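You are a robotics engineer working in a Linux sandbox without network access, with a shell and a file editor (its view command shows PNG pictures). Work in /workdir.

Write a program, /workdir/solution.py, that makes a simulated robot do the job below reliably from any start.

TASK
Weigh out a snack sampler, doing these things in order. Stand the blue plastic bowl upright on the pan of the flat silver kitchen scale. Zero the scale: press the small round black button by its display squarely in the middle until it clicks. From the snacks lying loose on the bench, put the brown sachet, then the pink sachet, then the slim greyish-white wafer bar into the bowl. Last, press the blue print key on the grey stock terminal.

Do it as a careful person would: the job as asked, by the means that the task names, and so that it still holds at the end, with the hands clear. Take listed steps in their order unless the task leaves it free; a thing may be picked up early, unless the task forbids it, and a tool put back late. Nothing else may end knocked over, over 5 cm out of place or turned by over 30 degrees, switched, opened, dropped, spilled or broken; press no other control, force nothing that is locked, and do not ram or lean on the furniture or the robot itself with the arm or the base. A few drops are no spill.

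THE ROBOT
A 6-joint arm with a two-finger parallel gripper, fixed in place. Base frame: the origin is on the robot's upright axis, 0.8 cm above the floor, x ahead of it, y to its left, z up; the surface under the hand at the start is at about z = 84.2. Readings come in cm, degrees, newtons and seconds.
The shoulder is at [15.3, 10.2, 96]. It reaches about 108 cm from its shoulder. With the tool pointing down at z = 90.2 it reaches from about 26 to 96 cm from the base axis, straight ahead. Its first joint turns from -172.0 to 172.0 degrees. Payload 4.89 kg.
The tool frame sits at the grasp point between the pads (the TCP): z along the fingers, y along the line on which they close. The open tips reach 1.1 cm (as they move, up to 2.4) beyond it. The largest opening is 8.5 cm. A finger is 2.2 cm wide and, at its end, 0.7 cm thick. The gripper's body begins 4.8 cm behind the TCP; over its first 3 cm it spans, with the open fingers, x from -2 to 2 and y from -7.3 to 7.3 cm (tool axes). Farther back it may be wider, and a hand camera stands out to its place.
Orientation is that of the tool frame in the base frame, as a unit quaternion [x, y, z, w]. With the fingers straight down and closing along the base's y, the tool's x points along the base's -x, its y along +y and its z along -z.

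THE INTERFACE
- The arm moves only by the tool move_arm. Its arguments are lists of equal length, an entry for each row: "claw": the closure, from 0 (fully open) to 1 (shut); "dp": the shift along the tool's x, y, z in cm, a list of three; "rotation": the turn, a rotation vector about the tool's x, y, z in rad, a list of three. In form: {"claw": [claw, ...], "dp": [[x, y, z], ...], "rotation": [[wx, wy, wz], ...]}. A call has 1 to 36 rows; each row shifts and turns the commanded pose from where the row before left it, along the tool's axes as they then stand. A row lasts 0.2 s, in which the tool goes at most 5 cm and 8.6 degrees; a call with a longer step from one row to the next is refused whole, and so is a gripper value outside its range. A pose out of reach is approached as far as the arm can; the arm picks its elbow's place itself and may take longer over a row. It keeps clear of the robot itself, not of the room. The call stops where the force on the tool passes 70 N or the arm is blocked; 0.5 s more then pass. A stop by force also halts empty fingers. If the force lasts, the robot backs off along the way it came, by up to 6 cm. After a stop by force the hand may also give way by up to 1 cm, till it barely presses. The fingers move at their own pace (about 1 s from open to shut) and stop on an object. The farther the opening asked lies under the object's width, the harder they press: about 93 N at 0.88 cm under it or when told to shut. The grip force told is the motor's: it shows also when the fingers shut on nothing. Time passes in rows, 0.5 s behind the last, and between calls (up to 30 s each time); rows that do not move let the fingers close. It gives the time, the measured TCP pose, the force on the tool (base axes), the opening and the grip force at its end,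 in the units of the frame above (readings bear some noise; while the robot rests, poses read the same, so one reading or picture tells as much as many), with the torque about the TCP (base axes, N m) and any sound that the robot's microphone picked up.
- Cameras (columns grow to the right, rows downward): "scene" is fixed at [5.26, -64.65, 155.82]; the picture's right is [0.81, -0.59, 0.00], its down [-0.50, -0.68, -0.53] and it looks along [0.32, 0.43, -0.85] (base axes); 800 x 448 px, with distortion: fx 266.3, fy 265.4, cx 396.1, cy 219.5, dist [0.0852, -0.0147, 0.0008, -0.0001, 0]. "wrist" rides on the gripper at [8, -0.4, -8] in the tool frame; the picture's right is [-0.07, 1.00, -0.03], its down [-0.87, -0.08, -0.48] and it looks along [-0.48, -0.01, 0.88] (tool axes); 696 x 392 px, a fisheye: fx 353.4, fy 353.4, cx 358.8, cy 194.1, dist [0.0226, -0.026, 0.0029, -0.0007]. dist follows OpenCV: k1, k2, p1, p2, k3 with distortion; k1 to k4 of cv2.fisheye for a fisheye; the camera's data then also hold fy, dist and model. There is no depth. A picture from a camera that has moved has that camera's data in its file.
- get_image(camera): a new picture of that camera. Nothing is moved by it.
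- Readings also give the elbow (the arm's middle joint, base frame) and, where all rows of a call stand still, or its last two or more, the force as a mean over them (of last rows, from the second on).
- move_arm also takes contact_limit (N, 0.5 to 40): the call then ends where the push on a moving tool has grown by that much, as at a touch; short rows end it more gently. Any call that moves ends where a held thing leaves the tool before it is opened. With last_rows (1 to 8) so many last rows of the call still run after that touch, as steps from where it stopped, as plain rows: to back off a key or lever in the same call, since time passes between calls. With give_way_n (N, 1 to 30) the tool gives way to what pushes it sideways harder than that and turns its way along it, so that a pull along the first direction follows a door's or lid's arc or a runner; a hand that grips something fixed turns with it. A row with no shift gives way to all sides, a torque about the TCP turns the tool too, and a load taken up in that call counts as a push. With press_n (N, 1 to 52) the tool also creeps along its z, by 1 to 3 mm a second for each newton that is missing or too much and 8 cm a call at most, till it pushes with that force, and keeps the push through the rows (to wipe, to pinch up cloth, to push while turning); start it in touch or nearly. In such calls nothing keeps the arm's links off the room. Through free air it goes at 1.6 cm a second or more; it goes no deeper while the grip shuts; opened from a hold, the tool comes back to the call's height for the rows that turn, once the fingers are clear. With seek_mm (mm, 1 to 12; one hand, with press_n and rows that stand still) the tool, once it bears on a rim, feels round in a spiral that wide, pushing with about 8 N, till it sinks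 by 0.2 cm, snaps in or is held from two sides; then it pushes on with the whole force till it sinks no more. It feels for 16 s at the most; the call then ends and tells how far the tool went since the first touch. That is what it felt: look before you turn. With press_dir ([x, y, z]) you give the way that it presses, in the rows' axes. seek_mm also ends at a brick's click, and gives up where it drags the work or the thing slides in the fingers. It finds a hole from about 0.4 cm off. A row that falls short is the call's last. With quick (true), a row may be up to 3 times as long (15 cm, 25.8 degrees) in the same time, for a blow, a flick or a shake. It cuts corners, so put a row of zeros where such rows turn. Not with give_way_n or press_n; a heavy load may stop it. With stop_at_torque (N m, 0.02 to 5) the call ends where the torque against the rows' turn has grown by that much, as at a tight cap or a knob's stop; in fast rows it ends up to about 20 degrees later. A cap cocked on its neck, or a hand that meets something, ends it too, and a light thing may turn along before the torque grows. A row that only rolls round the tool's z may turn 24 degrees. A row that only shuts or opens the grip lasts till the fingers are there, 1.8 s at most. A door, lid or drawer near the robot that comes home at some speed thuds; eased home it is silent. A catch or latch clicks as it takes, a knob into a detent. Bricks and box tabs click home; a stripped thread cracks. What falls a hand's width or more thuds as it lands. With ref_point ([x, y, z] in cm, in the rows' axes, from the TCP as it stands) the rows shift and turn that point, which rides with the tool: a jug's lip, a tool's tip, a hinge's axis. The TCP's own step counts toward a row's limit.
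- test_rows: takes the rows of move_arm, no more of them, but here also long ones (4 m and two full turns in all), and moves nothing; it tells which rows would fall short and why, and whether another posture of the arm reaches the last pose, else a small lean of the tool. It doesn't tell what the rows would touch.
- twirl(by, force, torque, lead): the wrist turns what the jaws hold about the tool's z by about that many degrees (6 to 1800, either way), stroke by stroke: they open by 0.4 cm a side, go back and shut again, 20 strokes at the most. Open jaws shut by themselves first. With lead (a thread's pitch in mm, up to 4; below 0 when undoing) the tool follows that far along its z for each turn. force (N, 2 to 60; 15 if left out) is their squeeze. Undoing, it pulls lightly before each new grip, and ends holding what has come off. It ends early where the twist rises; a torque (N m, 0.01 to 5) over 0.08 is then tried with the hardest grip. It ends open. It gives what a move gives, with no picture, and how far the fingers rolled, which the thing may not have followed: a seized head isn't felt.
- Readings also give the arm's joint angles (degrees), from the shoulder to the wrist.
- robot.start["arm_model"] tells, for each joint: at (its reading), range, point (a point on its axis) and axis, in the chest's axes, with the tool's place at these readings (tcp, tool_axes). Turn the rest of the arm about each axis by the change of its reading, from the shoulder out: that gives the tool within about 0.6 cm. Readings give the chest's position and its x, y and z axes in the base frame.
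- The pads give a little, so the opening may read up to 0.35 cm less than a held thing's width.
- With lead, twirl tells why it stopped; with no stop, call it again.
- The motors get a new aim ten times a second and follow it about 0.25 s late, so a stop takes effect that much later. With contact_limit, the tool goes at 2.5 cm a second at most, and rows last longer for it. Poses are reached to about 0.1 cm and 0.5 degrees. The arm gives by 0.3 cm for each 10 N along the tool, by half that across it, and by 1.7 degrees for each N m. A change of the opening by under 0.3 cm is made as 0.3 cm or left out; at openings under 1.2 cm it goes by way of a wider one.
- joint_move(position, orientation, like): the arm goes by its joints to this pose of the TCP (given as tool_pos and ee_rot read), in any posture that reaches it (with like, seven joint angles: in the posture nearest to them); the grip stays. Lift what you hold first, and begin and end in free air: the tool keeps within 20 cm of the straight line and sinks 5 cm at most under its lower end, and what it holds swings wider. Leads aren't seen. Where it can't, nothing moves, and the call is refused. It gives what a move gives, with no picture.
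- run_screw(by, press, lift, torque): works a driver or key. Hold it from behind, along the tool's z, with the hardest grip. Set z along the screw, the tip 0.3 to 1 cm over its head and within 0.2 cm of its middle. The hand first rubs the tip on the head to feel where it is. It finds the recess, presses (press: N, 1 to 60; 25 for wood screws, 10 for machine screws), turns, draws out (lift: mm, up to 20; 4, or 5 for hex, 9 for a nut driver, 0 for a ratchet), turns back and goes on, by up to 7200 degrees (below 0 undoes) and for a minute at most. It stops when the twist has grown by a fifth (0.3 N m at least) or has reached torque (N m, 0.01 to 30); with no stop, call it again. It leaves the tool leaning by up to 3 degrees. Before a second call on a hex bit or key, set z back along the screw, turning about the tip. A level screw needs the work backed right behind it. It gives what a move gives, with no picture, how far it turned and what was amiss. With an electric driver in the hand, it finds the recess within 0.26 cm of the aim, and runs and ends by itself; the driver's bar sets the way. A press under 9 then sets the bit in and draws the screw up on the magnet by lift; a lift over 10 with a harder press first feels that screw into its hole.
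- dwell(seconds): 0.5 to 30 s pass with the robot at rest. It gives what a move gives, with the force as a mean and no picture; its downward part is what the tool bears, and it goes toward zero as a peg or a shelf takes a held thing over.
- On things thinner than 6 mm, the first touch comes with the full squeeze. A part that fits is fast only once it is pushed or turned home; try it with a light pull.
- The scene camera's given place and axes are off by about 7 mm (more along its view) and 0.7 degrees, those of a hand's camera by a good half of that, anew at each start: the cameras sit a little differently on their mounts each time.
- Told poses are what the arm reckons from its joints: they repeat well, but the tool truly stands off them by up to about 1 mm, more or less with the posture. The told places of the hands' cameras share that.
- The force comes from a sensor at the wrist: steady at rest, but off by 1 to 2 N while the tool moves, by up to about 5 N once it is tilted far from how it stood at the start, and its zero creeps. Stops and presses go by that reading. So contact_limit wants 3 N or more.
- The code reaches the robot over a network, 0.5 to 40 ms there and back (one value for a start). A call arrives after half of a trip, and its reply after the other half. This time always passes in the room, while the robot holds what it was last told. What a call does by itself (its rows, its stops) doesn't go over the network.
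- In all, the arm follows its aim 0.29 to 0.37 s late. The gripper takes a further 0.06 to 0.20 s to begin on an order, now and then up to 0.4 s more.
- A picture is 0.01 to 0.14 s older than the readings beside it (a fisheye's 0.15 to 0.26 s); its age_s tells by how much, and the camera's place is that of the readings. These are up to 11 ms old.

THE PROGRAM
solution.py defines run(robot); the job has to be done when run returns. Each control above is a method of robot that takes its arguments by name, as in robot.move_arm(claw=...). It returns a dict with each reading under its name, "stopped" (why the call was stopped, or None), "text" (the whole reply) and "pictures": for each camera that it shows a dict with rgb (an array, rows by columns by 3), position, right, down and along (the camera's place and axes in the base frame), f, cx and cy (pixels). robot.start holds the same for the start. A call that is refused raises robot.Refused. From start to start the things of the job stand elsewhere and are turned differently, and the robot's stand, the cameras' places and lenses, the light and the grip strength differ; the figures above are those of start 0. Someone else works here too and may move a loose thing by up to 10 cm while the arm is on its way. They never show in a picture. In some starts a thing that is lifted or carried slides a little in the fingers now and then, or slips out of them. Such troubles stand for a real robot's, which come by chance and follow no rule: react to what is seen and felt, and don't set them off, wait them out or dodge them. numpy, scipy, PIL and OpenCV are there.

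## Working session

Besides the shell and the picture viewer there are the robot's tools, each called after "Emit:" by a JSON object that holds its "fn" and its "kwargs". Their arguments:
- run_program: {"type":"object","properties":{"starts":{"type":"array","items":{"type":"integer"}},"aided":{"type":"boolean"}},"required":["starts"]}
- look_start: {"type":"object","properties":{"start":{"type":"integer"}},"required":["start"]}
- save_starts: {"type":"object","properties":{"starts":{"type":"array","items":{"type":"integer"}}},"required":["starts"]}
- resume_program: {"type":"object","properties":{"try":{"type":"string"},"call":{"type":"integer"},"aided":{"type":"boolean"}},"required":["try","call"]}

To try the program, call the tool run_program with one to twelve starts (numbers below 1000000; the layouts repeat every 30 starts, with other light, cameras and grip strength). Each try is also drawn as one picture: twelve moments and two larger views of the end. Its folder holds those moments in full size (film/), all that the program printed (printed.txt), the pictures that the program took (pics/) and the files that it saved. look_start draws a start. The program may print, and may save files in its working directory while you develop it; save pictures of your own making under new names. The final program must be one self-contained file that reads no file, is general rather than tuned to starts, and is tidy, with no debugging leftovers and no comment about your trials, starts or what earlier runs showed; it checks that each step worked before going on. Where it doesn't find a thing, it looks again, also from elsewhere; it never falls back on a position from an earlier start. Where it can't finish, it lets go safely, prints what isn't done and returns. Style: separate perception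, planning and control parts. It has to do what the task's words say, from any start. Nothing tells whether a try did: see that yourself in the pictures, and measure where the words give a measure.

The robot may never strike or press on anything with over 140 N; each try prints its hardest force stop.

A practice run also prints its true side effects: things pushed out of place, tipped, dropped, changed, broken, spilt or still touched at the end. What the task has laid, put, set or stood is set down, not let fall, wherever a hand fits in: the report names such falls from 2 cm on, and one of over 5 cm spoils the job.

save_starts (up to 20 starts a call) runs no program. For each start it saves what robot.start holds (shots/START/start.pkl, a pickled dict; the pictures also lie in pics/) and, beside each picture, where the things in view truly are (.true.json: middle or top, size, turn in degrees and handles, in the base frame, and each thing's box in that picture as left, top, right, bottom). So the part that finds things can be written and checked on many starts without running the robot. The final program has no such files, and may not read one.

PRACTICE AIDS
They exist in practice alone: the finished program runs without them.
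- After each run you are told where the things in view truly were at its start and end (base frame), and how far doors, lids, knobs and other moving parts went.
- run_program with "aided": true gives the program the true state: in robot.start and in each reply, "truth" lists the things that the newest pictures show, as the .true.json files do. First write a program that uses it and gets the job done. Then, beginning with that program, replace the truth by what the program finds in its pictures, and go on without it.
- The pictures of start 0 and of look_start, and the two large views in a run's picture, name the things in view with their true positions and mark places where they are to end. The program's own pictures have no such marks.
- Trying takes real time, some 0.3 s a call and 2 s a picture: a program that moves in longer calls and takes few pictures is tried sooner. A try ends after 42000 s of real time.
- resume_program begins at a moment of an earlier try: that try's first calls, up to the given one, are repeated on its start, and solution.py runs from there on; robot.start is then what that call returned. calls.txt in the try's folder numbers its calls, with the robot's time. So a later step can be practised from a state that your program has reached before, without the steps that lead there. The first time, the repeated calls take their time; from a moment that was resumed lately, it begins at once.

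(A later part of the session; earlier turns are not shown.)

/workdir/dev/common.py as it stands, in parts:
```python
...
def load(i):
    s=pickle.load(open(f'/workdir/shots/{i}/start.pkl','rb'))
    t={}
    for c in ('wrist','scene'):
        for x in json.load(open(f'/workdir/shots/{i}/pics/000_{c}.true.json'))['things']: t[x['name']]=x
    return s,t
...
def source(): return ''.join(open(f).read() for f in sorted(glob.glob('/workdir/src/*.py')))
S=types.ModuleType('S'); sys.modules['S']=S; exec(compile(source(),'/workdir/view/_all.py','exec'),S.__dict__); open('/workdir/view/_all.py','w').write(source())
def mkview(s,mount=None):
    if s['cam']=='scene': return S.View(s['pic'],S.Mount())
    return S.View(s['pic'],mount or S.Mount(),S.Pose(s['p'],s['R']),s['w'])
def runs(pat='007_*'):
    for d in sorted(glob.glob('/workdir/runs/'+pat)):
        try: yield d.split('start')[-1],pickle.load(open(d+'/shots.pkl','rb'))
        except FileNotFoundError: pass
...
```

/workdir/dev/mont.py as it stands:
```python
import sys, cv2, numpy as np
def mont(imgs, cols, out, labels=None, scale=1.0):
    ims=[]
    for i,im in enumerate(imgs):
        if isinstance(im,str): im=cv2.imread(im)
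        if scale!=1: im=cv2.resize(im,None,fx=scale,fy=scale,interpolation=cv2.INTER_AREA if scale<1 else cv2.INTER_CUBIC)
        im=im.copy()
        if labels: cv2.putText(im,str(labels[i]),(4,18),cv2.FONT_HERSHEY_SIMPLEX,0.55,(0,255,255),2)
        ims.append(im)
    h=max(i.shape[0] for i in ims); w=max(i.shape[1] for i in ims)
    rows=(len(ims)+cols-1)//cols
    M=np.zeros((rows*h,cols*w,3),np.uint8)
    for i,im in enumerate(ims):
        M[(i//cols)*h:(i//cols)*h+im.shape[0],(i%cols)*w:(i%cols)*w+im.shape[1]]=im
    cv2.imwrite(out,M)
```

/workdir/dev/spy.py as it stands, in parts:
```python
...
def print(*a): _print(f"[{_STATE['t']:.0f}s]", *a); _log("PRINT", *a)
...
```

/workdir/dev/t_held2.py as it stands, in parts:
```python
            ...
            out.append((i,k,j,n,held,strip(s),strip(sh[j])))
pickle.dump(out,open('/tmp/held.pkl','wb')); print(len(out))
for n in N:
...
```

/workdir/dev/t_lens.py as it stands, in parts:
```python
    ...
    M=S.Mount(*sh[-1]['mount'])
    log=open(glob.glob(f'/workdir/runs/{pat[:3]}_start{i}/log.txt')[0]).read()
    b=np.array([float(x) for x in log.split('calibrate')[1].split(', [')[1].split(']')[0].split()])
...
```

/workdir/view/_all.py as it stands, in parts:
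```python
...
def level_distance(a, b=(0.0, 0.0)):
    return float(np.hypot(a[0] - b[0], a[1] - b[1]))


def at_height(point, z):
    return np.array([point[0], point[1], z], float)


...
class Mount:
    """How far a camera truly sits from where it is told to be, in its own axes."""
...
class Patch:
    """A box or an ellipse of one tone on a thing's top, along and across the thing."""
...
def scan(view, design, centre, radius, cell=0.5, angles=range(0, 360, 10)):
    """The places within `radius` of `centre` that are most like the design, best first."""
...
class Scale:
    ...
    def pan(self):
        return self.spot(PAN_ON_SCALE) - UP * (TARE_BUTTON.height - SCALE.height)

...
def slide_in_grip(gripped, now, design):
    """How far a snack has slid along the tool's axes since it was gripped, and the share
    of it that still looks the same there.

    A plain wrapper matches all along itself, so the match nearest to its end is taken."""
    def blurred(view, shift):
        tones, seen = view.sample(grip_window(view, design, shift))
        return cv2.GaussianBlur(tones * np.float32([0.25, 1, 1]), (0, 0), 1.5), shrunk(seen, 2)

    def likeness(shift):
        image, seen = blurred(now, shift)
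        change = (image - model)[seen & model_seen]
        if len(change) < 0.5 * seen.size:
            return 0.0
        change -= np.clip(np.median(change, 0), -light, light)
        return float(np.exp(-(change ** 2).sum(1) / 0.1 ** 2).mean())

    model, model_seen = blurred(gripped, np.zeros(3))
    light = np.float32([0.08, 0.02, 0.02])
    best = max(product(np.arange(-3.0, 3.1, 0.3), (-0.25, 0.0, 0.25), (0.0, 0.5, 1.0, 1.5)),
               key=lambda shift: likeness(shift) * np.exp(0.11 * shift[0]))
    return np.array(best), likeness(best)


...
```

View /workdir/view/a.png

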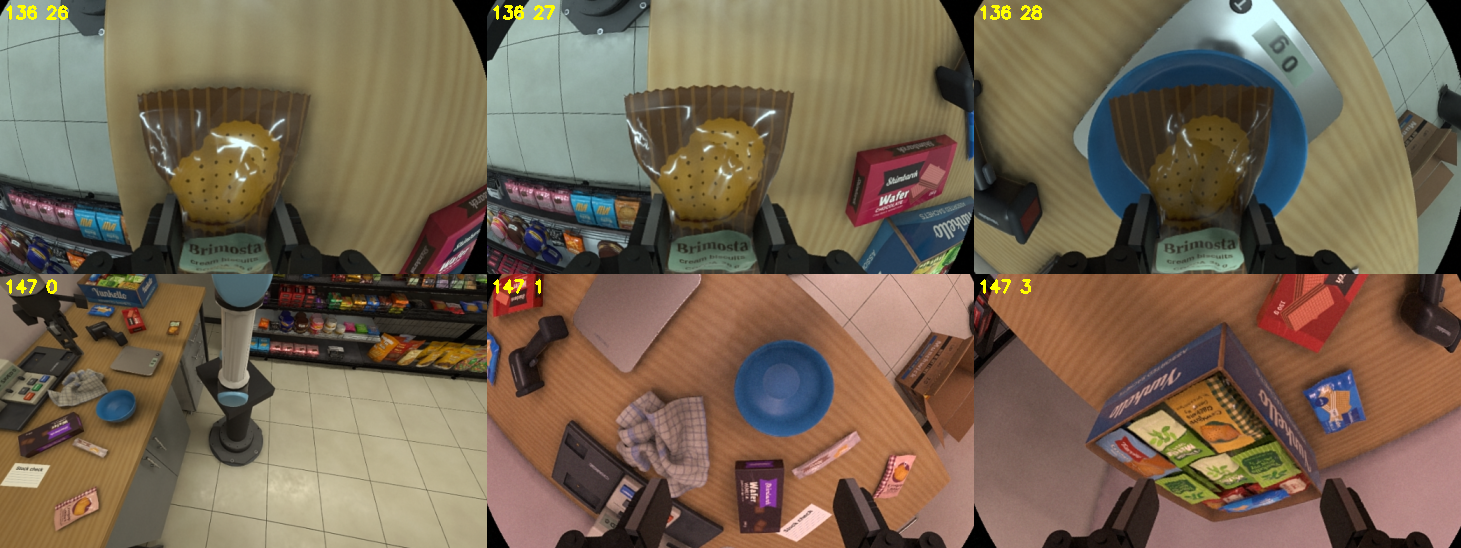

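```bash
cd /workdir/dev && cat > t_scalehint.py <<'E'
from common import *
from dataclasses import replace
D={'now':S.SCALE}
D['dull']=replace(S.SCALE,patches=(S.Patch((0,0),(22,17),(0.0,-0.17,-0.24)),))
D['flat']=replace(S.SCALE,patches=(S.Patch((0,0),(22,17),(0.15,-0.19,-0.27)),),shading=0.1)
D['mild']=replace(S.SCALE,patches=(S.Patch((0,0),(22,17),(0.15,-0.15,-0.22)),),shading=0.15)
R={n:[] for n in D}
for pat in ('025_*','026_*','027_*'):
  for i,sh in runs(pat):
    log=open(glob.glob(f'/workdir/runs/{pat[:3]}_start{i}/log.txt')[0]).read()
    z=float(log.split('surface_height (')[1].split(',')[0]); pan=np.array([float(x) for x in log.split(' pan[')[-1].split(']')[0].split()])
    vs=[mkview(s) for s in sh[:3]]
    for n,d in D.items():
        f=[]
        for v in vs:
            c,r=(v.tool.point,45.) if v.tool else ((0,0),103)
            f+=[s for s in S.scan(v,d,S.at_height(c,z+1.8),r,angles=range(0,180,10)) if 32<S.level_distance(s.point)<103]
        t=max([s.score for s in f if S.level_distance(s.point,pan)<9]+[0]); o=max([s.score for s in f if S.level_distance(s.point,pan)>14]+[0])
        R[n].append(f'{t*100:.0f}/{o*100:.0f}')
for n in D: print(n,*R[n])
E
python t_scalehint.py
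```

```text
now 82/60 76/60 75/31 68/27 91/32 78/74 88/24 70/28 89/39 61/60 72/45 55/30 70/36 83/38 82/38 71/44 70/35 69/73 76/36 72/39 86/40 76/30 84/35 72/29 84/27 26/45 72/35 80/41
dull 83/60 75/60 78/32 74/30 92/32 80/77 91/26 72/32 92/41 64/60 76/48 55/32 74/37 85/38 82/38 76/46 74/37 75/74 82/34 71/39 87/39 74/31 86/36 72/32 85/28 27/46 74/34 82/41
flat 83/63 78/63 76/33 71/29 92/31 80/77 90/25 72/30 90/40 63/63 75/48 56/31 72/38 85/39 81/39 73/46 72/37 73/76 78/33 74/40 87/37 77/31 86/36 74/31 86/28 27/48 74/35 81/41
mild 85/57 76/56 80/34 77/31 94/34 83/75 92/26 74/34 92/42 67/59 79/49 56/32 76/35 89/38 83/38 78/43 76/36 78/72 85/39 73/39 87/36 78/33 88/36 78/33 84/29 28/48 76/37 83/44
```

```bash
cd /workdir/dev && cat > t_like.py <<'E'
from common import *
data=[d for d in pickle.load(open('/tmp/held.pkl','rb')) if d[2]-d[1]>=2]
i,sh=next(runs('027_start136')); data.append((i,26,28,'brown',True,sh[26],sh[28]))
N=dict(brown=S.BROWN_SACHET,pink=S.PINK_SACHET,bar=S.WAFER_BAR)
for w,tol,light in ((0.25,0.1,'0.08, 0.02, 0.02'),(0.15,0.12,'0.08, 0.04, 0.04'),(0.1,0.12,'0.06, 0.06, 0.06')):
    src=source().replace('[0.25, 1, 1]',f'[{w}, 1, 1]').replace('/ 0.1 ** 2',f'/ {tol} ** 2').replace('0.08, 0.02, 0.02',light)
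    T=types.ModuleType('T'); sys.modules['T']=T; exec(src,T.__dict__); R={}
    for i,k,j,n,held,a,b in data:
        sl,li=T.slide_in_grip(mkview(a,S.Mount(*a['mount'])),mkview(b,S.Mount(*b['mount'])),N[n]); R.setdefault((n,held),[]).append((li,sl[0]))
    print(w,tol,light,*[f"{n} held>={np.sort(np.array(R[n,True])[:,0])[:3]} slide<={np.abs(R[n,True])[:,1].max():.1f} lost<={np.sort(np.array(R[n,False])[:,0])[-2:]}" for n in N])
E
python t_like.py
```

```text
0.25 0.1 0.08, 0.02, 0.02 brown held>=[0.26 0.33 0.34] slide<=0.3 lost<=[0.15 0.15] pink held>=[0.48 0.52 0.53] slide<=0.3 lost<=[0.26 0.27] bar held>=[0.65 0.74 0.75] slide<=0.3 lost<=[0.39 0.48]
0.15 0.12 0.08, 0.04, 0.04 brown held>=[0.36 0.42 0.42] slide<=0.6 lost<=[0.19 0.2 ] pink held>=[0.6  0.66 0.66] slide<=0.9 lost<=[0.31 0.35] bar held>=[0.62 0.73 0.79] slide<=3.0 lost<=[0.49 0.55]
0.1 0.12 0.06, 0.06, 0.06 brown held>=[0.39 0.42 0.43] slide<=0.6 lost<=[0.21 0.22] pink held>=[0.63 0.67 0.67] slide<=0.9 lost<=[0.32 0.37] bar held>=[0.65 0.72 0.75] slide<=3.0 lost<=[0.51 0.51]
```

```bash
cd /workdir && ls && wc -l src/*.py && cat build.sh && cat src/h_job.py
```

```text
build.sh
dev
pics
runs
shots
solution.py
src
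start0
view
   72 src/a_head.py
  117 src/b_view.py
  209 src/c_match.py
  122 src/d_measure.py
  107 src/e_checks.py
  195 src/f_plan.py
  111 src/g_control.py
  420 src/h_job.py
 1353 total
#!/bin/sh
# ./build.sh [extra files]: joins the parts into solution.py
cd /workdir && cat src/*.py "$@" > solution.py && python -c "import solution" && rm -rf __pycache__ && wc -l solution.py
# ======================================================================================
# The job
# ======================================================================================

ATTEMPTS = 5
VIEWS_KEPT = 30
NEAREST, FARTHEST = 32.0, 103.0     # from the robot's axis, where things are looked for
TRAVEL_HEIGHT = 16.0        # of the TCP over the bench
CARRY_STEP = 3.0
RIM_OPENING = 3.6           # of the fingers, to pass over the bowl's wall
OFF_MIDDLE = 2.0            # how far the bowl may stand from the middle of the pan
ZERO_WIDTH = 3.4            # "0 g" is narrower than this, any other weight here wider


class Lookout:
    """Takes the wrist camera to where things may be, until it has seen them well."""

    def __init__(self, arm):
        self.arm, self.bench = arm, None
        self.wide_views = {}        # the latest views from afar, each with its scans by design

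    @property
    def floor(self):
        return self.bench + TRAVEL_HEIGHT

    def remember(self, view):
        self.wide_views[view] = {}
        if len(self.wide_views) > VIEWS_KEPT:
            del self.wide_views[next(iter(self.wide_views))]
        return view

    def measure_bench(self):
        """The bench's height, roughly, from views a little to the side of each other."""
        self.arm.grip(FULL_OPENING)
        self.remember(self.arm.look_from_room())
        start, first = self.arm.pose, self.remember(self.arm.look())
        heights = start.point[2] - np.arange(12.0, 65.0, 0.5)
        for side in (-90, 90, 0):
            self.arm.move(start.moved(10.0 * heading(bearing(start.point) + side)))
            height, agreement = surface_height(first, self.remember(self.arm.look()),
                                               start.point - 36.0 * UP, heights)
            if agreement > 0.2:
                self.bench = height
                return
        raise Setback("the bench wasn't seen")

    def overview(self, spot):
        self.arm.grip(FULL_OPENING)
        self.arm.travel(self.arm.first_reachable(overview_poses(spot), self.floor), self.floor)
        return self.remember(self.arm.look())

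    def _hints(self, looks):
        """Where the wide views show something with one of these looks, likeliest first."""
        found = []
        for (view, scans), design in product(self.wide_views.items(), looks):
            if design not in scans:
                centre, radius = (view.tool.point, 45.0) if view.tool else ((0.0, 0.0), FARTHEST)
                scans[design] = scan(view, design, self._resting(design, centre), radius)
            found += [sighting for sighting in scans[design] if sighting.score > LIKELY
                      and NEAREST < level_distance(sighting.point) < FARTHEST]
        return [sighting.point for sighting in sorted(found, key=lambda s: -s.score)]

    def _resting(self, design, spot):
        return at_height(spot, self.bench + design.height)

    def _shows_bench(self, spot):
        """Whether the wide views agree that there is wood round the spot."""
        square = strip(spot - (12.0, 0.0, 0.0), spot + (12.0, 0.0, 0.0), 24.0)
        wood, seen = np.sum([bare_wood(view, square) for view in self.wide_views], 0)
        return np.mean(wood > 0.7 * seen) > 0.25

    def _search_rank(self, spot):
        """Spots that the wrist camera hasn't been over come first, and of these the near ones."""
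        known = any(level_distance(spot, view.tool.point) < 18.0
                    for view in self.wide_views if view.tool)
        return known, level_distance(spot, self.arm.pose.point)

    def _leads(self, looks, near):
        """Spots to look at: where the thing last was, where views hint at it, the whole bench."""
        grid = [np.array([x, y, self.bench]) for x, y in product(range(-90, 91, 20), repeat=2)
                if NEAREST < np.hypot(x, y) < FARTHEST]
        visited, asked_room = [], False

        def unvisited(spots, apart):
            return [s for s in spots if all(level_distance(s, v) > apart for v in visited)]

        while len(visited) < VIEWS_KEPT:
            spots = unvisited(near, 6.0) or unvisited(self._hints(looks[:2]), 6.0)
            if not spots and not asked_room:
                self.remember(self.arm.look_from_room())
                asked_room = True
                continue
            spots = spots or sorted(filter(self._shows_bench, unvisited(grid, 11.0)),
                                    key=self._search_rank)
            if not spots:
                return
            visited.append(spots[0])
            yield spots[0]

    def candidates(self, looks, near=()):
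        """Good sightings, from above, of a thing that has one of these looks."""
        for spot in self._leads(looks, near):
            try:
                view = self.overview(self._resting(looks[0], spot))
            except Setback:
                continue
            sighting = max((scan(view, design, self._resting(design, spot), 14.0, cell=0.35)[0]
                            for design in looks), key=lambda s: s.score)
            if sighting.score > SURE:
                yield refine(sighting, cell=0.25, stretch=0.2)

    def find(self, looks, near=()):
        for sighting in self.candidates(looks, near):
            return sighting
        raise Setback(f"the {looks[0].name} wasn't found")

    def find_close(self, rough, pose):
        """The sighting checked and refined from a pose just over it."""
        self.arm.travel(pose, self.floor)
        sighting = scan(self.arm.look(), rough.design, rough.point, 4.0, cell=0.3)[0]
        if sighting.score < LIKELY:
            raise Setback(f"the {rough.design.name} isn't where it was seen")
        if rough.design.on_wood:
            return refine(sighting)
        return triangulated(refine(sighting, stretch=0.2), rough)

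    def scale_near(self, button, radius):
        """The scale if its button is near this point, else None, and the view of it."""
        pose = self.arm.first_reachable([display_pose(button, bearing(button))], self.floor)
        self.arm.travel(pose, self.floor)
        view = self.arm.look()
        return find_scale(view, button, radius), view

    def find_scale(self):
        """The scale, known by its button; the button also serves to calibrate the camera."""
        for body in self.candidates([SCALE]):
            corners = [body.spot(*(sign * BUTTON_ON_SCALE)) for sign in (1, -1)]
            for corner in sorted(corners, key=level_distance):
                scale, view = self.scale_near(corner, 5.0)
                if scale:
                    button = self._calibrate_on(scale.button, view)
                    self.bench = button[2] - TARE_BUTTON.height
                    return Scale(button, (find_scale(view, button, 2.0) or scale).angle)
        raise Setback("the kitchen scale wasn't found")

    def _calibrate_on(self, button, first_view):
        sightings = [(first_view, button)]
        for pose in calibration_poses(button):
            self.arm.move(pose)
            view = self.arm.look()
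            point = find_button(view, button, 5.0)
            if point is not None:
                sightings.append((view, point))
        mount, button, miss = calibrate(sightings)
        if len(sightings) < 5 or miss > 5.0:
            raise Setback("the views of the scale's button don't agree")
        self.arm.mount.shift, self.arm.mount.turn = mount.shift, mount.turn
        return button

    def find_bowl(self, near=()):
        """The bowl's rim, measured in two views, and the view from straight above."""
        rough = self.find([BOWL], near)
        view, outward = rough.view, bearing(rough.point)
        self.arm.move(Pose(rough.point, attitude(outward, 25.0, outward + 90)).backed(18.0))
        start = Ring(rough.point, BOWL.body.size[0] / 2, UP)
        rim, share = fit_ring([view, self.arm.look()], start, (3.0, 1.5, 0.8, 0.6), blueness)
        if share < 0.5 or abs(rim.radius / start.radius - 1) > 0.15:
            raise Setback("the bowl's rim wasn't made out")
        return (replace(rim, normal=UP) if rim.tilt < 6.0 else rim), view

    def rim_again(self, view, rim):
        """The rim of the standing bowl, measured anew in one view."""
        found, share = fit_ring([view], rim, (2.5, 1.0, 0.6), blueness)
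        if share < 0.35 or abs(found.radius - rim.radius) > 1.0:
            raise Setback("the bowl isn't where it stood")
        return replace(found, radius=rim.radius)


class Job:
    """The steps of the task. Each raises a Setback unless it has seen that it worked."""

    def __init__(self, robot):
        self.arm = Arm(robot)
        self.lookout = Lookout(self.arm)
        self.scale = self.rim = self.contents = None
        self.taken_from = None      # the pose and the opening at which a held thing was taken
        self.last_seen = {}         # by name, the places at which to look for a thing first
        self.searches = Counter()   # by name, how often a snack has been looked for
        self.grasps = Counter()     # by name, how often a snack has been gripped

    def steps(self):
        yield "find the scale", self.find_scale
        yield "stand the bowl on the scale", self.stand_bowl
        yield "zero the scale", self.zero_scale
        for snack in SNACKS:
            yield f"put the {snack.design.name} into the bowl", partial(self.put_in_bowl, snack)
        yield "press the print key", self.press_print

    def persist(self, name, step):
        """Try a step until it works or the attempts run out; tells which."""
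        for _ in range(ATTEMPTS):
            try:
                step()
                return True
            except (Setback, self.arm.robot.Refused) as setback:
                print(f"Setback while trying to {name}: {setback}")
                self.clear_hand()
        return False

    def clear_hand(self):
        """Set a held thing down where it came from, and lift the open hand clear."""
        if self.lookout.bench is None:
            return
        if self.taken_from:
            (pose, opening), self.taken_from = self.taken_from, None
            with suppress(Setback):
                self.arm.travel(pose.moved(3.5 * UP), self.lookout.floor, CARRY_STEP)
                self.arm.feel(pose, step=0.3)
            self.arm.grip(opening)
        with suppress(Setback):
            self.arm.move(raised(self.arm.pose, self.lookout.floor))
        self.arm.grip(FULL_OPENING)

    def carry(self, *waypoints, step=CARRY_STEP):
        """Move with a held thing; if the move is stopped, see whether it is still held."""
        try:
            self.arm.move(*waypoints, step=step)
        except Setback:
            if not self.arm.holds():
                self.taken_from = None
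            raise

    def find_scale(self):
        if self.lookout.bench is None:
            self.lookout.measure_bench()
        self.scale = self.lookout.find_scale()

    def look_at_scale(self):
        """A view of the display; notes it if the scale has been shifted."""
        scale, view = self.lookout.scale_near(self.scale.button, 13.0)
        if scale is None:
            raise Setback("the scale's button and display weren't seen")
        if (level_distance(scale.button, self.scale.button) > 0.3
                or abs(wrap(scale.angle - self.scale.angle)) > 4.0):
            self.scale = scale
        return view

    def bowl_stands(self):
        return self.rim.tilt == 0 and level_distance(self.rim.centre, self.scale.pan) < OFF_MIDDLE

    def stand_bowl(self):
        self.rim, view = self.lookout.find_bowl(self.last_seen.get(BOWL.name, ()))
        self.last_seen[BOWL.name] = [self.rim.centre]
        if not self.bowl_stands():
            self.move_bowl(view)
            self.last_seen[BOWL.name] = [self.scale.pan]
            self.rim, view = self.lookout.find_bowl([self.scale.pan])
        self.look_at_scale()
        if not self.bowl_stands():
            raise Setback("the bowl doesn't stand in the middle of the pan")

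    def move_bowl(self, view):
        arm, bench, pan = self.arm, self.lookout.bench, self.scale.pan
        yaw = bearing(self.rim.centre + pan)
        side = bowl_sides(view, self.rim, yaw, bench)[0]
        grasp = rim_grasp(self.rim, yaw, side)
        place = rim_grasp(Ring(pan + BOWL.height * UP, self.rim.radius, UP), yaw, side)
        arm.grip(RIM_OPENING)
        arm.travel(grasp.backed(4.0), self.lookout.floor)
        rim_now = self.lookout.rim_again(arm.look(), self.rim)
        if level_distance(rim_now.centre, self.rim.centre) > 1.1:
            raise Setback("the bowl has been moved")
        if arm.feel(grasp, step=0.5):
            raise Setback("a finger met the bowl's rim")
        arm.grip(0.2)
        if not arm.holds():
            arm.grip(RIM_OPENING)
            raise Setback("the fingers shut beside the bowl's wall")
        self.taken_from = grasp, RIM_OPENING
        lift = 2.5 if way_is_clear(view, self.rim, self.scale, bench) else 6.0
        floor = max(place.point[2], grasp.point[2]) + lift
        self.carry(*route(arm.pose, place.moved(2.5 * UP), floor))
        if not arm.feel(place.moved(-1.5 * UP)):
            raise Setback("the bowl didn't touch the pan")
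        arm.grip(RIM_OPENING)
        self.taken_from = None
        arm.move(arm.pose.backed(5.0), step=2.0)

    def press(self, pose):
        """Press a key with the shut fingers; tells whether it clicked."""
        self.arm.grip(0.0)
        self.arm.move(pose.backed(2.5))
        if self.arm.feel(pose.backed(0.6), step=0.4):
            raise Setback("the fingers met something over the key")
        clicked = self.arm.push_till_click()
        self.arm.move(pose.backed(3.0))
        return clicked

    def zero_scale(self):
        yaw = bearing(self.scale.pan - self.scale.button)
        above = pressing_poses(self.scale.button, yaw)[0].backed(7.5)
        self.arm.travel(above, self.lookout.floor)
        button = find_button(self.arm.look(), self.scale.button, 1.5)
        if button is None:
            self.stand_bowl()
            raise Setback("the button isn't where it was seen")
        clicked = self.press(pressing_poses(button, yaw)[0])
        self.clear_hand()
        width = reading_width(self.look_at_scale(), self.scale)
        if not (clicked if width is None else width < ZERO_WIDTH):
            raise Setback("the scale doesn't show zero")

    def look_into_bowl(self):
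        """A chart of the bowl's contents; a bowl that has been shifted is first stood anew."""
        above = Pose(self.rim.centre, attitude(bearing(self.rim.centre))).backed(12.0)
        self.arm.travel(above, self.lookout.floor)
        self.arm.grip(FULL_OPENING)
        view = self.arm.look()
        with suppress(Setback):
            self.rim = self.lookout.rim_again(view, self.rim)
            if self.bowl_stands():
                return bowl_contents(view, self.rim)
        self.stand_bowl()
        raise Setback("the bowl had been shifted")

    def lies_in_bowl(self, snack):
        """Whether the bowl has gained something of the snack's size, within its rim.

        A snack that can't be laid any better may jut out with its smaller part."""
        contents = self.look_into_bowl()
        inside, outside = np.divide(added_areas(self.contents, contents, self.rim.radius),
                                    np.prod(snack.design.body.size))
        overhang = 0.15 if self.searches[snack.name] < 3 else inside
        gained = inside > 0.22 and outside < overhang
        if gained:
            self.contents = contents
        return gained

    def put_in_bowl(self, snack):
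        if self.contents is None:
            self.contents = self.look_into_bowl()
        if self.grasps[snack.name] and self.lies_in_bowl(snack):
            return
        self.lay_in_bowl(snack, *self.take(snack))
        if not self.lies_in_bowl(snack):
            raise Setback("it doesn't lie within the bowl")

    def take(self, snack):
        """Grip the snack; gives the view of it in the fingers, and its place along the tool's x."""
        arm, lookout = self.arm, self.lookout

        def best_grasp(sighting):
            self.last_seen[snack.name] = [sighting.point]
            return arm.first_reachable(snack_grasps(snack, sighting, self.rim), lookout.floor)

        looks = snack.looks if self.searches[snack.name] else [snack.design]
        self.searches[snack.name] += 1
        rough = lookout.find(looks, self.last_seen.get(snack.name, ()))
        sighting = lookout.find_close(rough, raised(best_grasp(rough), rough.point[2] + 5.0))
        grasp = best_grasp(sighting)
        arm.grip(snack.wide_opening)
        arm.travel(grasp.moved(3.5 * UP), arm.pose.point[2])
        arm.feel(grasp.moved(-1.4 * UP))
        if arm.pose.point[2] > grasp.point[2] + 0.7:
            raise Setback("a finger came down on something")
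        arm.pinch(snack.holding_opening(self.grasps[snack.name]))
        gripped = arm.look()
        if clutter(gripped, grip_window(gripped, snack.design)) < 0.4 and not arm.holds():
            arm.grip(snack.wide_opening)
            raise Setback("it didn't lie between the fingers")
        self.grasps[snack.name] += 1
        self.taken_from = arm.pose, snack.wide_opening
        return gripped, arm.pose.to_tool(sighting.point)[0]

    def check_grip(self, snack, gripped):
        """A view of the held snack, and how far it has slid; a Setback if it is gone."""
        view = self.arm.look()
        slide, likeness = slide_in_grip(gripped, view, snack.design)
        if likeness > 0.35:
            return view, slide[0] if abs(slide[0]) > 0.7 else 0.0
        if self.arm.holds():
            return view, 0.0
        self.taken_from = None
        raise Setback("it is no longer between the fingers")

    def lay_in_bowl(self, snack, gripped, offset):
        arm, origin = self.arm, self.arm.pose.point
        height = max(self.rim.centre[2] + 6.0, origin[2] + 4.0)
        self.carry(raised(arm.pose, origin[2] + 3.0), step=1.0)
        self.carry(raised(arm.pose, height))
        self.check_grip(snack, gripped)
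        self.last_seen[snack.name] = list(np.linspace(self.rim.centre, origin, 5))
        self.carry(raised(laying_pose(snack, arm.opening, offset, self.scale, self.rim), height))
        view, slide = self.check_grip(snack, gripped)
        self.rim = self.lookout.rim_again(view, self.rim)
        rest = laying_pose(snack, arm.opening, offset + slide, self.scale, self.rim)
        self.carry(raised(rest, self.rim.centre[2] + 4.0))
        arm.feel(rest, step=0.4)
        arm.grip(snack.width + 0.3)
        self.taken_from = None
        arm.move(raised(arm.pose, height), step=1.0)

    def press_print(self):
        def best_pose(key):
            return self.arm.first_reachable(pressing_poses(key.point, key.angle - 90),
                                            key.point[2] + 9.0)

        rough = self.lookout.find([PRINT_KEY])
        key = self.lookout.find_close(rough, raised(best_pose(rough), rough.point[2] + 9.0))
        if not self.press(best_pose(key)):
            raise Setback("the key didn't click")


def run(robot):
    job = Job(robot)
    left = list(job.steps())
    while left and job.persist(*left[0]):
        left.pop(0)
    job.clear_hand()
    print("Not done: " + "; ".join(name for name, _ in left) if left else "All steps are done.")
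```

```bash
cd /workdir && cat src/a_head.py src/b_view.py src/c_match.py
```

```text
"""Weigh out a snack sampler: bowl on the scale, tare, three snacks into the bowl, print.

The file has four parts: perception (pictures to places), planning (places to tool
poses), control (tool poses to calls of the robot) and the job, which runs the steps
and checks each of them. Lengths are in cm, angles in degrees, forces in newtons.
"""
from collections import Counter
from contextlib import suppress
from dataclasses import dataclass, replace
from functools import partial
from itertools import product

import cv2
import numpy as np
from scipy.ndimage import gaussian_filter1d
from scipy.optimize import least_squares
from scipy.spatial.transform import Rotation

UP = np.array([0.0, 0.0, 1.0])
FULL_OPENING = 8.5


def wrap(angle, period=360.0):
    return (angle + period / 2) % period - period / 2


def heading(angle):
    """The level unit vector at this angle from the base's x."""
    return np.array([np.cos(np.radians(angle)), np.sin(np.radians(angle)), 0.0])


def bearing(vector):
    return float(np.degrees(np.arctan2(vector[1], vector[0])))


def level_distance(a, b=(0.0, 0.0)):
    return float(np.hypot(a[0] - b[0], a[1] - b[1]))


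def at_height(point, z):
    return np.array([point[0], point[1], z], float)


def turn_about(axis, angle):
    return Rotation.from_rotvec(np.radians(angle) * np.asarray(axis, float)).as_matrix()


def tip_reach(opening):
    """How far the fingertips stand beyond the TCP: they swing forward as they shut."""
    return float(np.sqrt(5.715 ** 2 - (opening / 2 - 0.49) ** 2) - 3.27)


@dataclass(frozen=True)
class Pose:
    """A pose of the tool: the TCP, and the tool's axes as columns."""
    point: np.ndarray
    axes: np.ndarray

    def moved(self, shift):
        return Pose(self.point + shift, self.axes)

    def backed(self, distance):
        """The pose drawn back along the fingers."""
        return self.moved(-distance * self.axes[:, 2])

    def to_base(self, local):
        return self.point + np.asarray(local, float) @ self.axes.T

    def to_tool(self, point):
        return (np.asarray(point, float) - self.point) @ self.axes


# ======================================================================================
# Perception
# ======================================================================================

def shrunk(mask, cells):
    return cv2.erode(mask.astype(np.uint8), np.ones((2 * cells + 1,) * 2)) > 0


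class Mount:
    """How far a camera truly sits from where it is told to be, in its own axes."""

    def __init__(self, shift=(0.0, 0.0, 0.0), turn=(0.0, 0.0, 0.0)):
        self.shift, self.turn = np.array(shift), np.array(turn)


class View:
    """A picture with its camera's geometry; from the wrist, also the tool's pose."""

    def __init__(self, picture, mount, tool=None, opening=FULL_OPENING):
        self.mount, self.tool = mount, tool
        self.told_origin = np.array(picture["position"], float)
        self.told_axes = np.array([picture[k] for k in ("right", "down", "along")], float)
        self.focal = np.array([picture["f"], picture.get("fy", picture["f"])])
        self.middle = np.array([picture["cx"], picture["cy"]])
        self.fisheye = picture.get("model") == "fisheye"
        self.dist = np.append(np.asarray(picture.get("dist", ()), float), np.zeros(5))[:5]
        self.free = self._free_pixels(picture["rgb"].shape[:2], opening)
        self.tone = self._tones(picture["rgb"])

    def frame(self, mount=None):
        """The camera's true place, and its axes as rows."""
        mount = mount or self.mount
        return (self.told_origin + mount.shift @ self.told_axes,
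                Rotation.from_rotvec(mount.turn).as_matrix() @ self.told_axes)

    def pixels(self, points, mount=None):
        """Where points show; far outside the picture for those that the lens can't see."""
        origin, axes = self.frame(mount)
        local = (np.asarray(points, float) - origin) @ axes.T
        depth = np.maximum(local[..., 2], 1e-3)
        x, y = local[..., 0] / depth, local[..., 1] / depth
        radius = np.maximum(np.hypot(x, y), 1e-9)
        if self.fisheye:
            angle = np.arctan(radius)
            gain = angle * np.polyval([*self.dist[3::-1], 1.0], angle ** 2) / radius
            u, v = x * gain, y * gain
        else:
            k1, k2, p1, p2, k3 = self.dist
            gain = np.polyval([k3, k2, k1, 1.0], np.minimum(radius, 1.8) ** 2)
            u = x * gain + 2 * p1 * x * y + p2 * (radius ** 2 + 2 * x * x)
            v = y * gain + 2 * p2 * x * y + p1 * (radius ** 2 + 2 * y * y)
        found = np.stack([u, v], -1) * self.focal + self.middle
        return np.where(radius[..., None] < 8.0, found, -1e4)

    def slide_to(self, point, z):
        """The point at height z on the line of sight through this one."""
        origin = self.frame()[0]
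        return origin + (point - origin) * (z - origin[2]) / (point[2] - origin[2])

    def sample(self, points):
        """The tones at a two-dimensional array of points, and which of them are in sight."""
        where = self.pixels(points).astype(np.float32)
        seen = cv2.remap(self.free, where, None, cv2.INTER_NEAREST) > 0
        tones = cv2.remap(self.tone, where, None, cv2.INTER_LINEAR,
                          borderMode=cv2.BORDER_REPLICATE)
        return tones * seen[..., None], seen

    def _free_pixels(self, shape, opening):
        """The pixels that neither the fingers nor the rim of the lens hide."""
        if self.tool is None:
            return np.ones(shape, np.uint8)
        free = np.zeros(shape, np.uint8)
        cv2.circle(free, tuple(int(v) for v in self.middle), int(0.95 * self.focal[0]), 1, -1)
        gap, tip = opening / 2, tip_reach(opening)
        for side in (-1, 1):
            pad = ((-1.5, 1.5), (gap - 0.4, gap + 1.7), (tip - 4.0, tip + 0.4))
            links = ((-2.3, 2.3), (gap - 2.0, gap + 4.2), (tip - 7.0, tip - 3.2))
            for xs, ys, zs in (pad, links):
                corners = [(x, side * y, z) for x in xs for y in ys for z in zs]
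                outline = self.pixels(self.tool.to_base(corners)).astype(np.int32)
                cv2.fillConvexPoly(free, cv2.convexHull(outline), 0)
        return free

    def _tones(self, rgb):
        """Log brightness, red over green and green over blue, against the bench's wood.

        Measured so, a thing's colour hardly depends on the light or on the camera."""
        red, green, blue = np.moveaxis(np.log(np.asarray(rgb, np.float32) + 10.0), -1, 0)
        tones = np.stack([(red + green + blue) / 3, red - green, green - blue], -1)
        warm = tones[(self.free > 0) & (tones[..., 0] > 3.9) & (tones[..., 1] > 0.05)
                     & (tones[..., 1] < 0.6) & (tones[..., 2] > 0.18)]
        if len(warm) < 1000:
            return tones - np.float32([np.median(tones[..., 0]), 0.27, 0.35])
        wood = np.median(warm, 0)
        for _ in range(3):
            apart = np.linalg.norm(warm[:, 1:] - wood[1:], axis=1)
            wood = np.median(warm[apart <= np.median(apart)], 0)
        return tones - wood


class Chart:
    """A view redrawn on a level plane, with columns along `angle` and rows across it."""

    def __init__(self, view, centre, half_size, cell, angle=0.0):
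        self.centre, self.cell, self.angle = np.asarray(centre, float), cell, angle
        self.half = np.round(np.broadcast_to(half_size, 2) / cell).astype(int)
        self.along, self.across = np.meshgrid(*(np.arange(-n, n + 1) * cell for n in self.half))
        self.tone, self.seen = view.sample(self.point(self.along, self.across))

    def point(self, along, across):
        return (self.centre + np.multiply.outer(along, heading(self.angle))
                + np.multiply.outer(across, heading(self.angle + 90)))

    def cell_point(self, column, row):
        return self.point((column - self.half[0]) * self.cell, (row - self.half[1]) * self.cell)


@dataclass(frozen=True)
class Patch:
    """A box or an ellipse of one tone on a thing's top, along and across the thing."""
    middle: tuple
    size: tuple
    tone: tuple
    rounded: bool = False

    def cover(self, along, across, blur, margin=0.0):
        """1 inside the patch and 0 outside, with an edge as wide as `blur`."""
        x, y = along - self.middle[0], across - self.middle[1]
        a, b = self.size[0] / 2 + margin, self.size[1] / 2 + margin
        if self.rounded:
            outside = (np.hypot(x / a, y / b) - 1) * min(a, b)
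        else:
            outside = np.maximum(np.abs(x) - a, np.abs(y) - b)
        return np.clip(0.5 - outside / blur, 0, 1).astype(np.float32)


@dataclass(frozen=True)
class Design:
    """How a thing looks from above: its body, then the patches printed on it."""
    name: str
    height: float               # of its outline, over what it lies on
    patches: tuple
    margin: float = 1.5         # how much of the ground round it belongs to its look
    shading: float = 0.5        # how much brightness counts beside colour
    hollow: float = 0.0         # within this radius it may hold anything
    on_wood: bool = True        # whether the ground has to be the bare bench
    trust: float = 1.0          # lower for a plain look, which other things come close to

    @property
    def body(self):
        return self.patches[0]

    @property
    def half_size(self):
        """How far its look reaches from its reference point, along and across."""
        return np.abs(self.body.middle) + np.divide(self.body.size, 2) + self.margin

    def features(self, tones):
        """Tones with the extremes cut off, so that a gaudy neighbour can't outweigh it."""
        palette = np.float32([(0, 0, 0)] + [patch.tone for patch in self.patches])
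        slack = np.float32([0.25, 0.06, 0.06])
        kept = np.clip(tones, palette.min(0) - slack, palette.max(0) + slack)
        return kept * np.float32([self.shading, 1, 1])

    def weight(self, along, across, blur=0.1):
        """1 at the places that belong to its look, 0 elsewhere."""
        return (self.body.cover(along, across, blur, self.margin)
                * (np.hypot(along, across) >= self.hollow))

    def paint(self, along, across, blur):
        """The features to be expected at these places on the thing."""
        tones = np.zeros(along.shape + (3,), np.float32)
        for patch in self.patches:
            cover = patch.cover(along, across, blur)[..., None]
            tones += cover * (np.float32(patch.tone) - tones)
        return self.features(tones)


@dataclass(frozen=True)
class Sighting:
    """Where a design fits a view, and how well: 1 is a perfect likeness."""
    design: Design
    view: View
    point: np.ndarray
    angle: float
    score: float
    zoom: float = 1.0

    def spot(self, along, across=0.0):
        return self.point + self.zoom * (along * heading(self.angle)
                                         + across * heading(self.angle + 90))


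BISCUIT = (-0.07, 0.12, 0.23)
BROWN_SACHET = Design("brown sachet", 1.0, (
    Patch((0, 0), (12.3, 6.8), (-0.5, 0.09, -0.04)),
    Patch((-2.75, 0), (4.4, 5.0), (0.25, -0.27, -0.17)),
    Patch((2.4, 0), (4.8, 4.8), BISCUIT, True)), shading=0.8)
PINK_SACHET = Design("pink sachet", 1.0, (
    Patch((0, 0), (12.3, 7.6), (0.17, 0.03, -0.26)),
    Patch((0, 3.0), (12.3, 1.6), (-0.03, 0.09, -0.34)),
    Patch((1.8, -0.8), (5.2, 5.2), (-0.45, 0.28, -0.45), True),
    Patch((1.9, -0.9), (4.2, 4.4), BISCUIT, True)))
WAFER_BAR = Design("wafer bar", 1.1, (
    Patch((0, 0), (14.8, 2.8), (0.22, -0.12, -0.28)),
    Patch((-2.2, 0.65), (6.8, 1.1), (-0.05, -0.02, -0.22)),
    Patch((2.9, -0.3), (3.2, 1.6), (0.12, -0.02, 0.02), True)))
PRINT_KEY = Design("print key", 4.65, (
    Patch((4.8, 0), (15.0, 4.8), (0.2, -0.18, -0.24)),
    Patch((0, 0), (3.6, 2.6), (-0.2, -0.45, -0.63)),
    Patch((4.8, 0), (3.6, 2.6), (-0.1, -0.65, 0.06)),
    Patch((9.6, 0), (3.6, 2.6), (-0.2, 0.6, -0.25))), margin=0.0)
BOWL = Design("blue bowl", 6.1, (
    Patch((0, 0), (14.8, 14.8), (-0.3, -1.0, -0.8), True),), shading=0.1, hollow=5.0, on_wood=False)
SCALE = Design("kitchen scale", 1.8, (
    Patch((0, 0), (22.0, 17.0), (0.25, -0.19, -0.27)),), shading=0.25)
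TARE_BUTTON = Design("tare button", 1.97, (
    Patch((0, 0), (3.6, 3.6), (0.25, -0.19, -0.27), True),
    Patch((0, 0), (1.8, 1.8), (-0.7, -0.19, -0.27), True),
    Patch((0, 0), (0.8, 0.8), (-0.05, -0.19, -0.27), True)), margin=0.0, shading=0.4)
SACHET_LABEL = Patch((2.5, 0), (4.2, 4.9), (0.25, -0.22, -0.3))
BAR_LABEL = Patch((0.3, -0.55), (11.0, 0.9), (0.25, -0.22, -0.3))
DISPLAY = Patch((0, 0), (5.8, 2.4), (0.2, -0.26, -0.22))

BUTTON_RADIUS = 0.9
BUTTON_ON_SCALE = np.array([-8.6, -5.5])    # along and across, from the middle of the scale
DISPLAY_ON_SCALE = np.array([-8.6, -0.2])
PAN_ON_SCALE = np.array([1.8, 0.0])
LIKELY, SURE = 0.3, 0.45            # scores worth a closer look, and scores to act on


def pattern_scores(chart, design, border, angles):
    """For each inner cell of the chart, the design's best agreement and its angle."""
    layers = cv2.split(design.features(chart.tone))
    energy, seen = sum(layer ** 2 for layer in layers), chart.seen.astype(np.float32)
    x, y = np.meshgrid(*[np.arange(-border, border + 1) * chart.cell] * 2)
    scores = []
    for angle in angles:
        cos, sin = heading(angle)[:2]
        places = (x * cos + y * sin, y * cos - x * sin, 1.5 * chart.cell)
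        model, weight = design.paint(*places), design.weight(*places)
        weight /= weight.sum()
        spread, shared = cv2.matchTemplate(energy, weight, cv2.TM_CCORR), 0.0
        for layer, expected in zip(layers, cv2.split(model)):
            expected = expected - (expected * weight).sum()
            shared += cv2.matchTemplate(layer, expected * weight, cv2.TM_CCORR)
            spread += (expected ** 2 * weight).sum()
            spread -= cv2.matchTemplate(layer, weight, cv2.TM_CCORR) ** 2
        scores.append(2 * shared / spread * cv2.matchTemplate(seen, weight, cv2.TM_CCORR) ** 2)
    return np.max(scores, 0), np.asarray(angles, float)[np.argmax(scores, 0)]


def colour_agreement(chart, design):
    """From 0 to 1: whether each patch, and the bench round them, has its own colour."""
    left = chart.seen & (design.weight(chart.along, chart.across) > 0.5)
    regions = []
    for patch in reversed(design.patches):
        regions.append((left & (patch.cover(chart.along, chart.across, 0.1) > 0.5), patch.tone))
        left = left & ~regions[-1][0]
    if design.margin and design.on_wood:
        regions.append((left, (0.0, 0.0, 0.0)))
    if min(region.sum() for region, _ in regions) < 5:
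        return 0.0
    expected = np.array([tone for _, tone in regions])
    error = np.array([np.median(chart.tone[region], 0) for region, _ in regions]) - expected
    error -= error.mean(0) * (0.7, 0.5, 0.5)
    leeway = 0.13 + 0.3 * np.linalg.norm(expected[:, 1:], axis=1, keepdims=True)
    error = np.hstack([error[:, :1] * design.shading / 0.3, error[:, 1:] / leeway])
    return float(np.exp(-0.5 * (error ** 2).sum(1).mean()))


def edge_agreement(chart, design):
    """From 0 to 1: the share of the design's edges that show in the chart."""
    def slopes(features):
        return np.concatenate(np.gradient(cv2.GaussianBlur(features, (0, 0), 1.5), axis=(0, 1)), -1)

    expected = slopes(design.paint(chart.along, chart.across, chart.cell))
    strength = (expected ** 2).sum(-1)
    edges = (strength > 0.05 * strength.max()) & chart.seen
    shown = (slopes(design.features(chart.tone)) * expected).sum(-1)[edges] / strength[edges]
    return float(np.clip(shown / 0.4, 0, 1).mean()) if edges.any() else 0.0


def scan(view, design, centre, radius, cell=0.5, angles=range(0, 360, 10)):
    """The places within `radius` of `centre` that are most like the design, best first."""
    border = int(np.ceil(np.hypot(*design.half_size) / cell)) + 1
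    chart = Chart(view, centre, radius + border * cell, cell)
    scores, turns = pattern_scores(chart, design, border, [0] if design.body.rounded else angles)
    places = chart.point(chart.along, chart.across)[border:-border, border:-border]
    scores[np.linalg.norm(places - centre, axis=-1) > radius] = -1.0
    found = []
    while not found or (len(found) < 6 and scores.max() > 0.2):
        best = np.unravel_index(np.argmax(scores), scores.shape)
        aligned = Chart(view, places[best], design.half_size, 0.25, turns[best])
        likeness = (np.sqrt(max(scores[best], 0.0)) * colour_agreement(aligned, design)
                    * edge_agreement(aligned, design) * design.trust)
        found.append(Sighting(design, view, places[best], float(turns[best]), float(likeness)))
        scores[np.linalg.norm(places - places[best], axis=-1) < 5.0] = -1.0
    return sorted(found, key=lambda sighting: -sighting.score)


def refine(rough, cell=0.12, stretch=0.04):
    """The sighting with its place, its angle and, within `stretch`, its size fitted closely."""
    design = rough.design
    chart = Chart(rough.view, rough.point, design.half_size, cell, rough.angle)
    used = shrunk(chart.seen, 2) & (design.weight(chart.along, chart.across) > 0.5)
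    if used.sum() < 100:
        return rough
    image = design.features(cv2.GaussianBlur(chart.tone, (0, 0), 1.0))[used]
    along, across = chart.along[used], chart.across[used]
    limits = np.array([1.5, 1.5, 0.25, stretch])

    def misfit(values):
        shift_along, shift_across, turn, growth = values - 1
        x, y = along - shift_along, across - shift_across
        cos, sin = np.cos(turn) / (1 + growth), np.sin(turn) / (1 + growth)
        error = image - design.paint(x * cos + y * sin, y * cos - x * sin, 4 * cell)
        return (error - error.mean(0)).ravel()

    fit = least_squares(misfit, np.ones(4), bounds=(1 - limits, 1 + limits), diff_step=2e-3,
                        loss="soft_l1", f_scale=0.15, x_scale=(1, 1, 0.15, 0.15), max_nfev=25)
    *shift, turn, growth = fit.x - 1
    return replace(rough, point=chart.point(*shift), angle=rough.angle + np.degrees(turn),
                   zoom=1 + growth)
```

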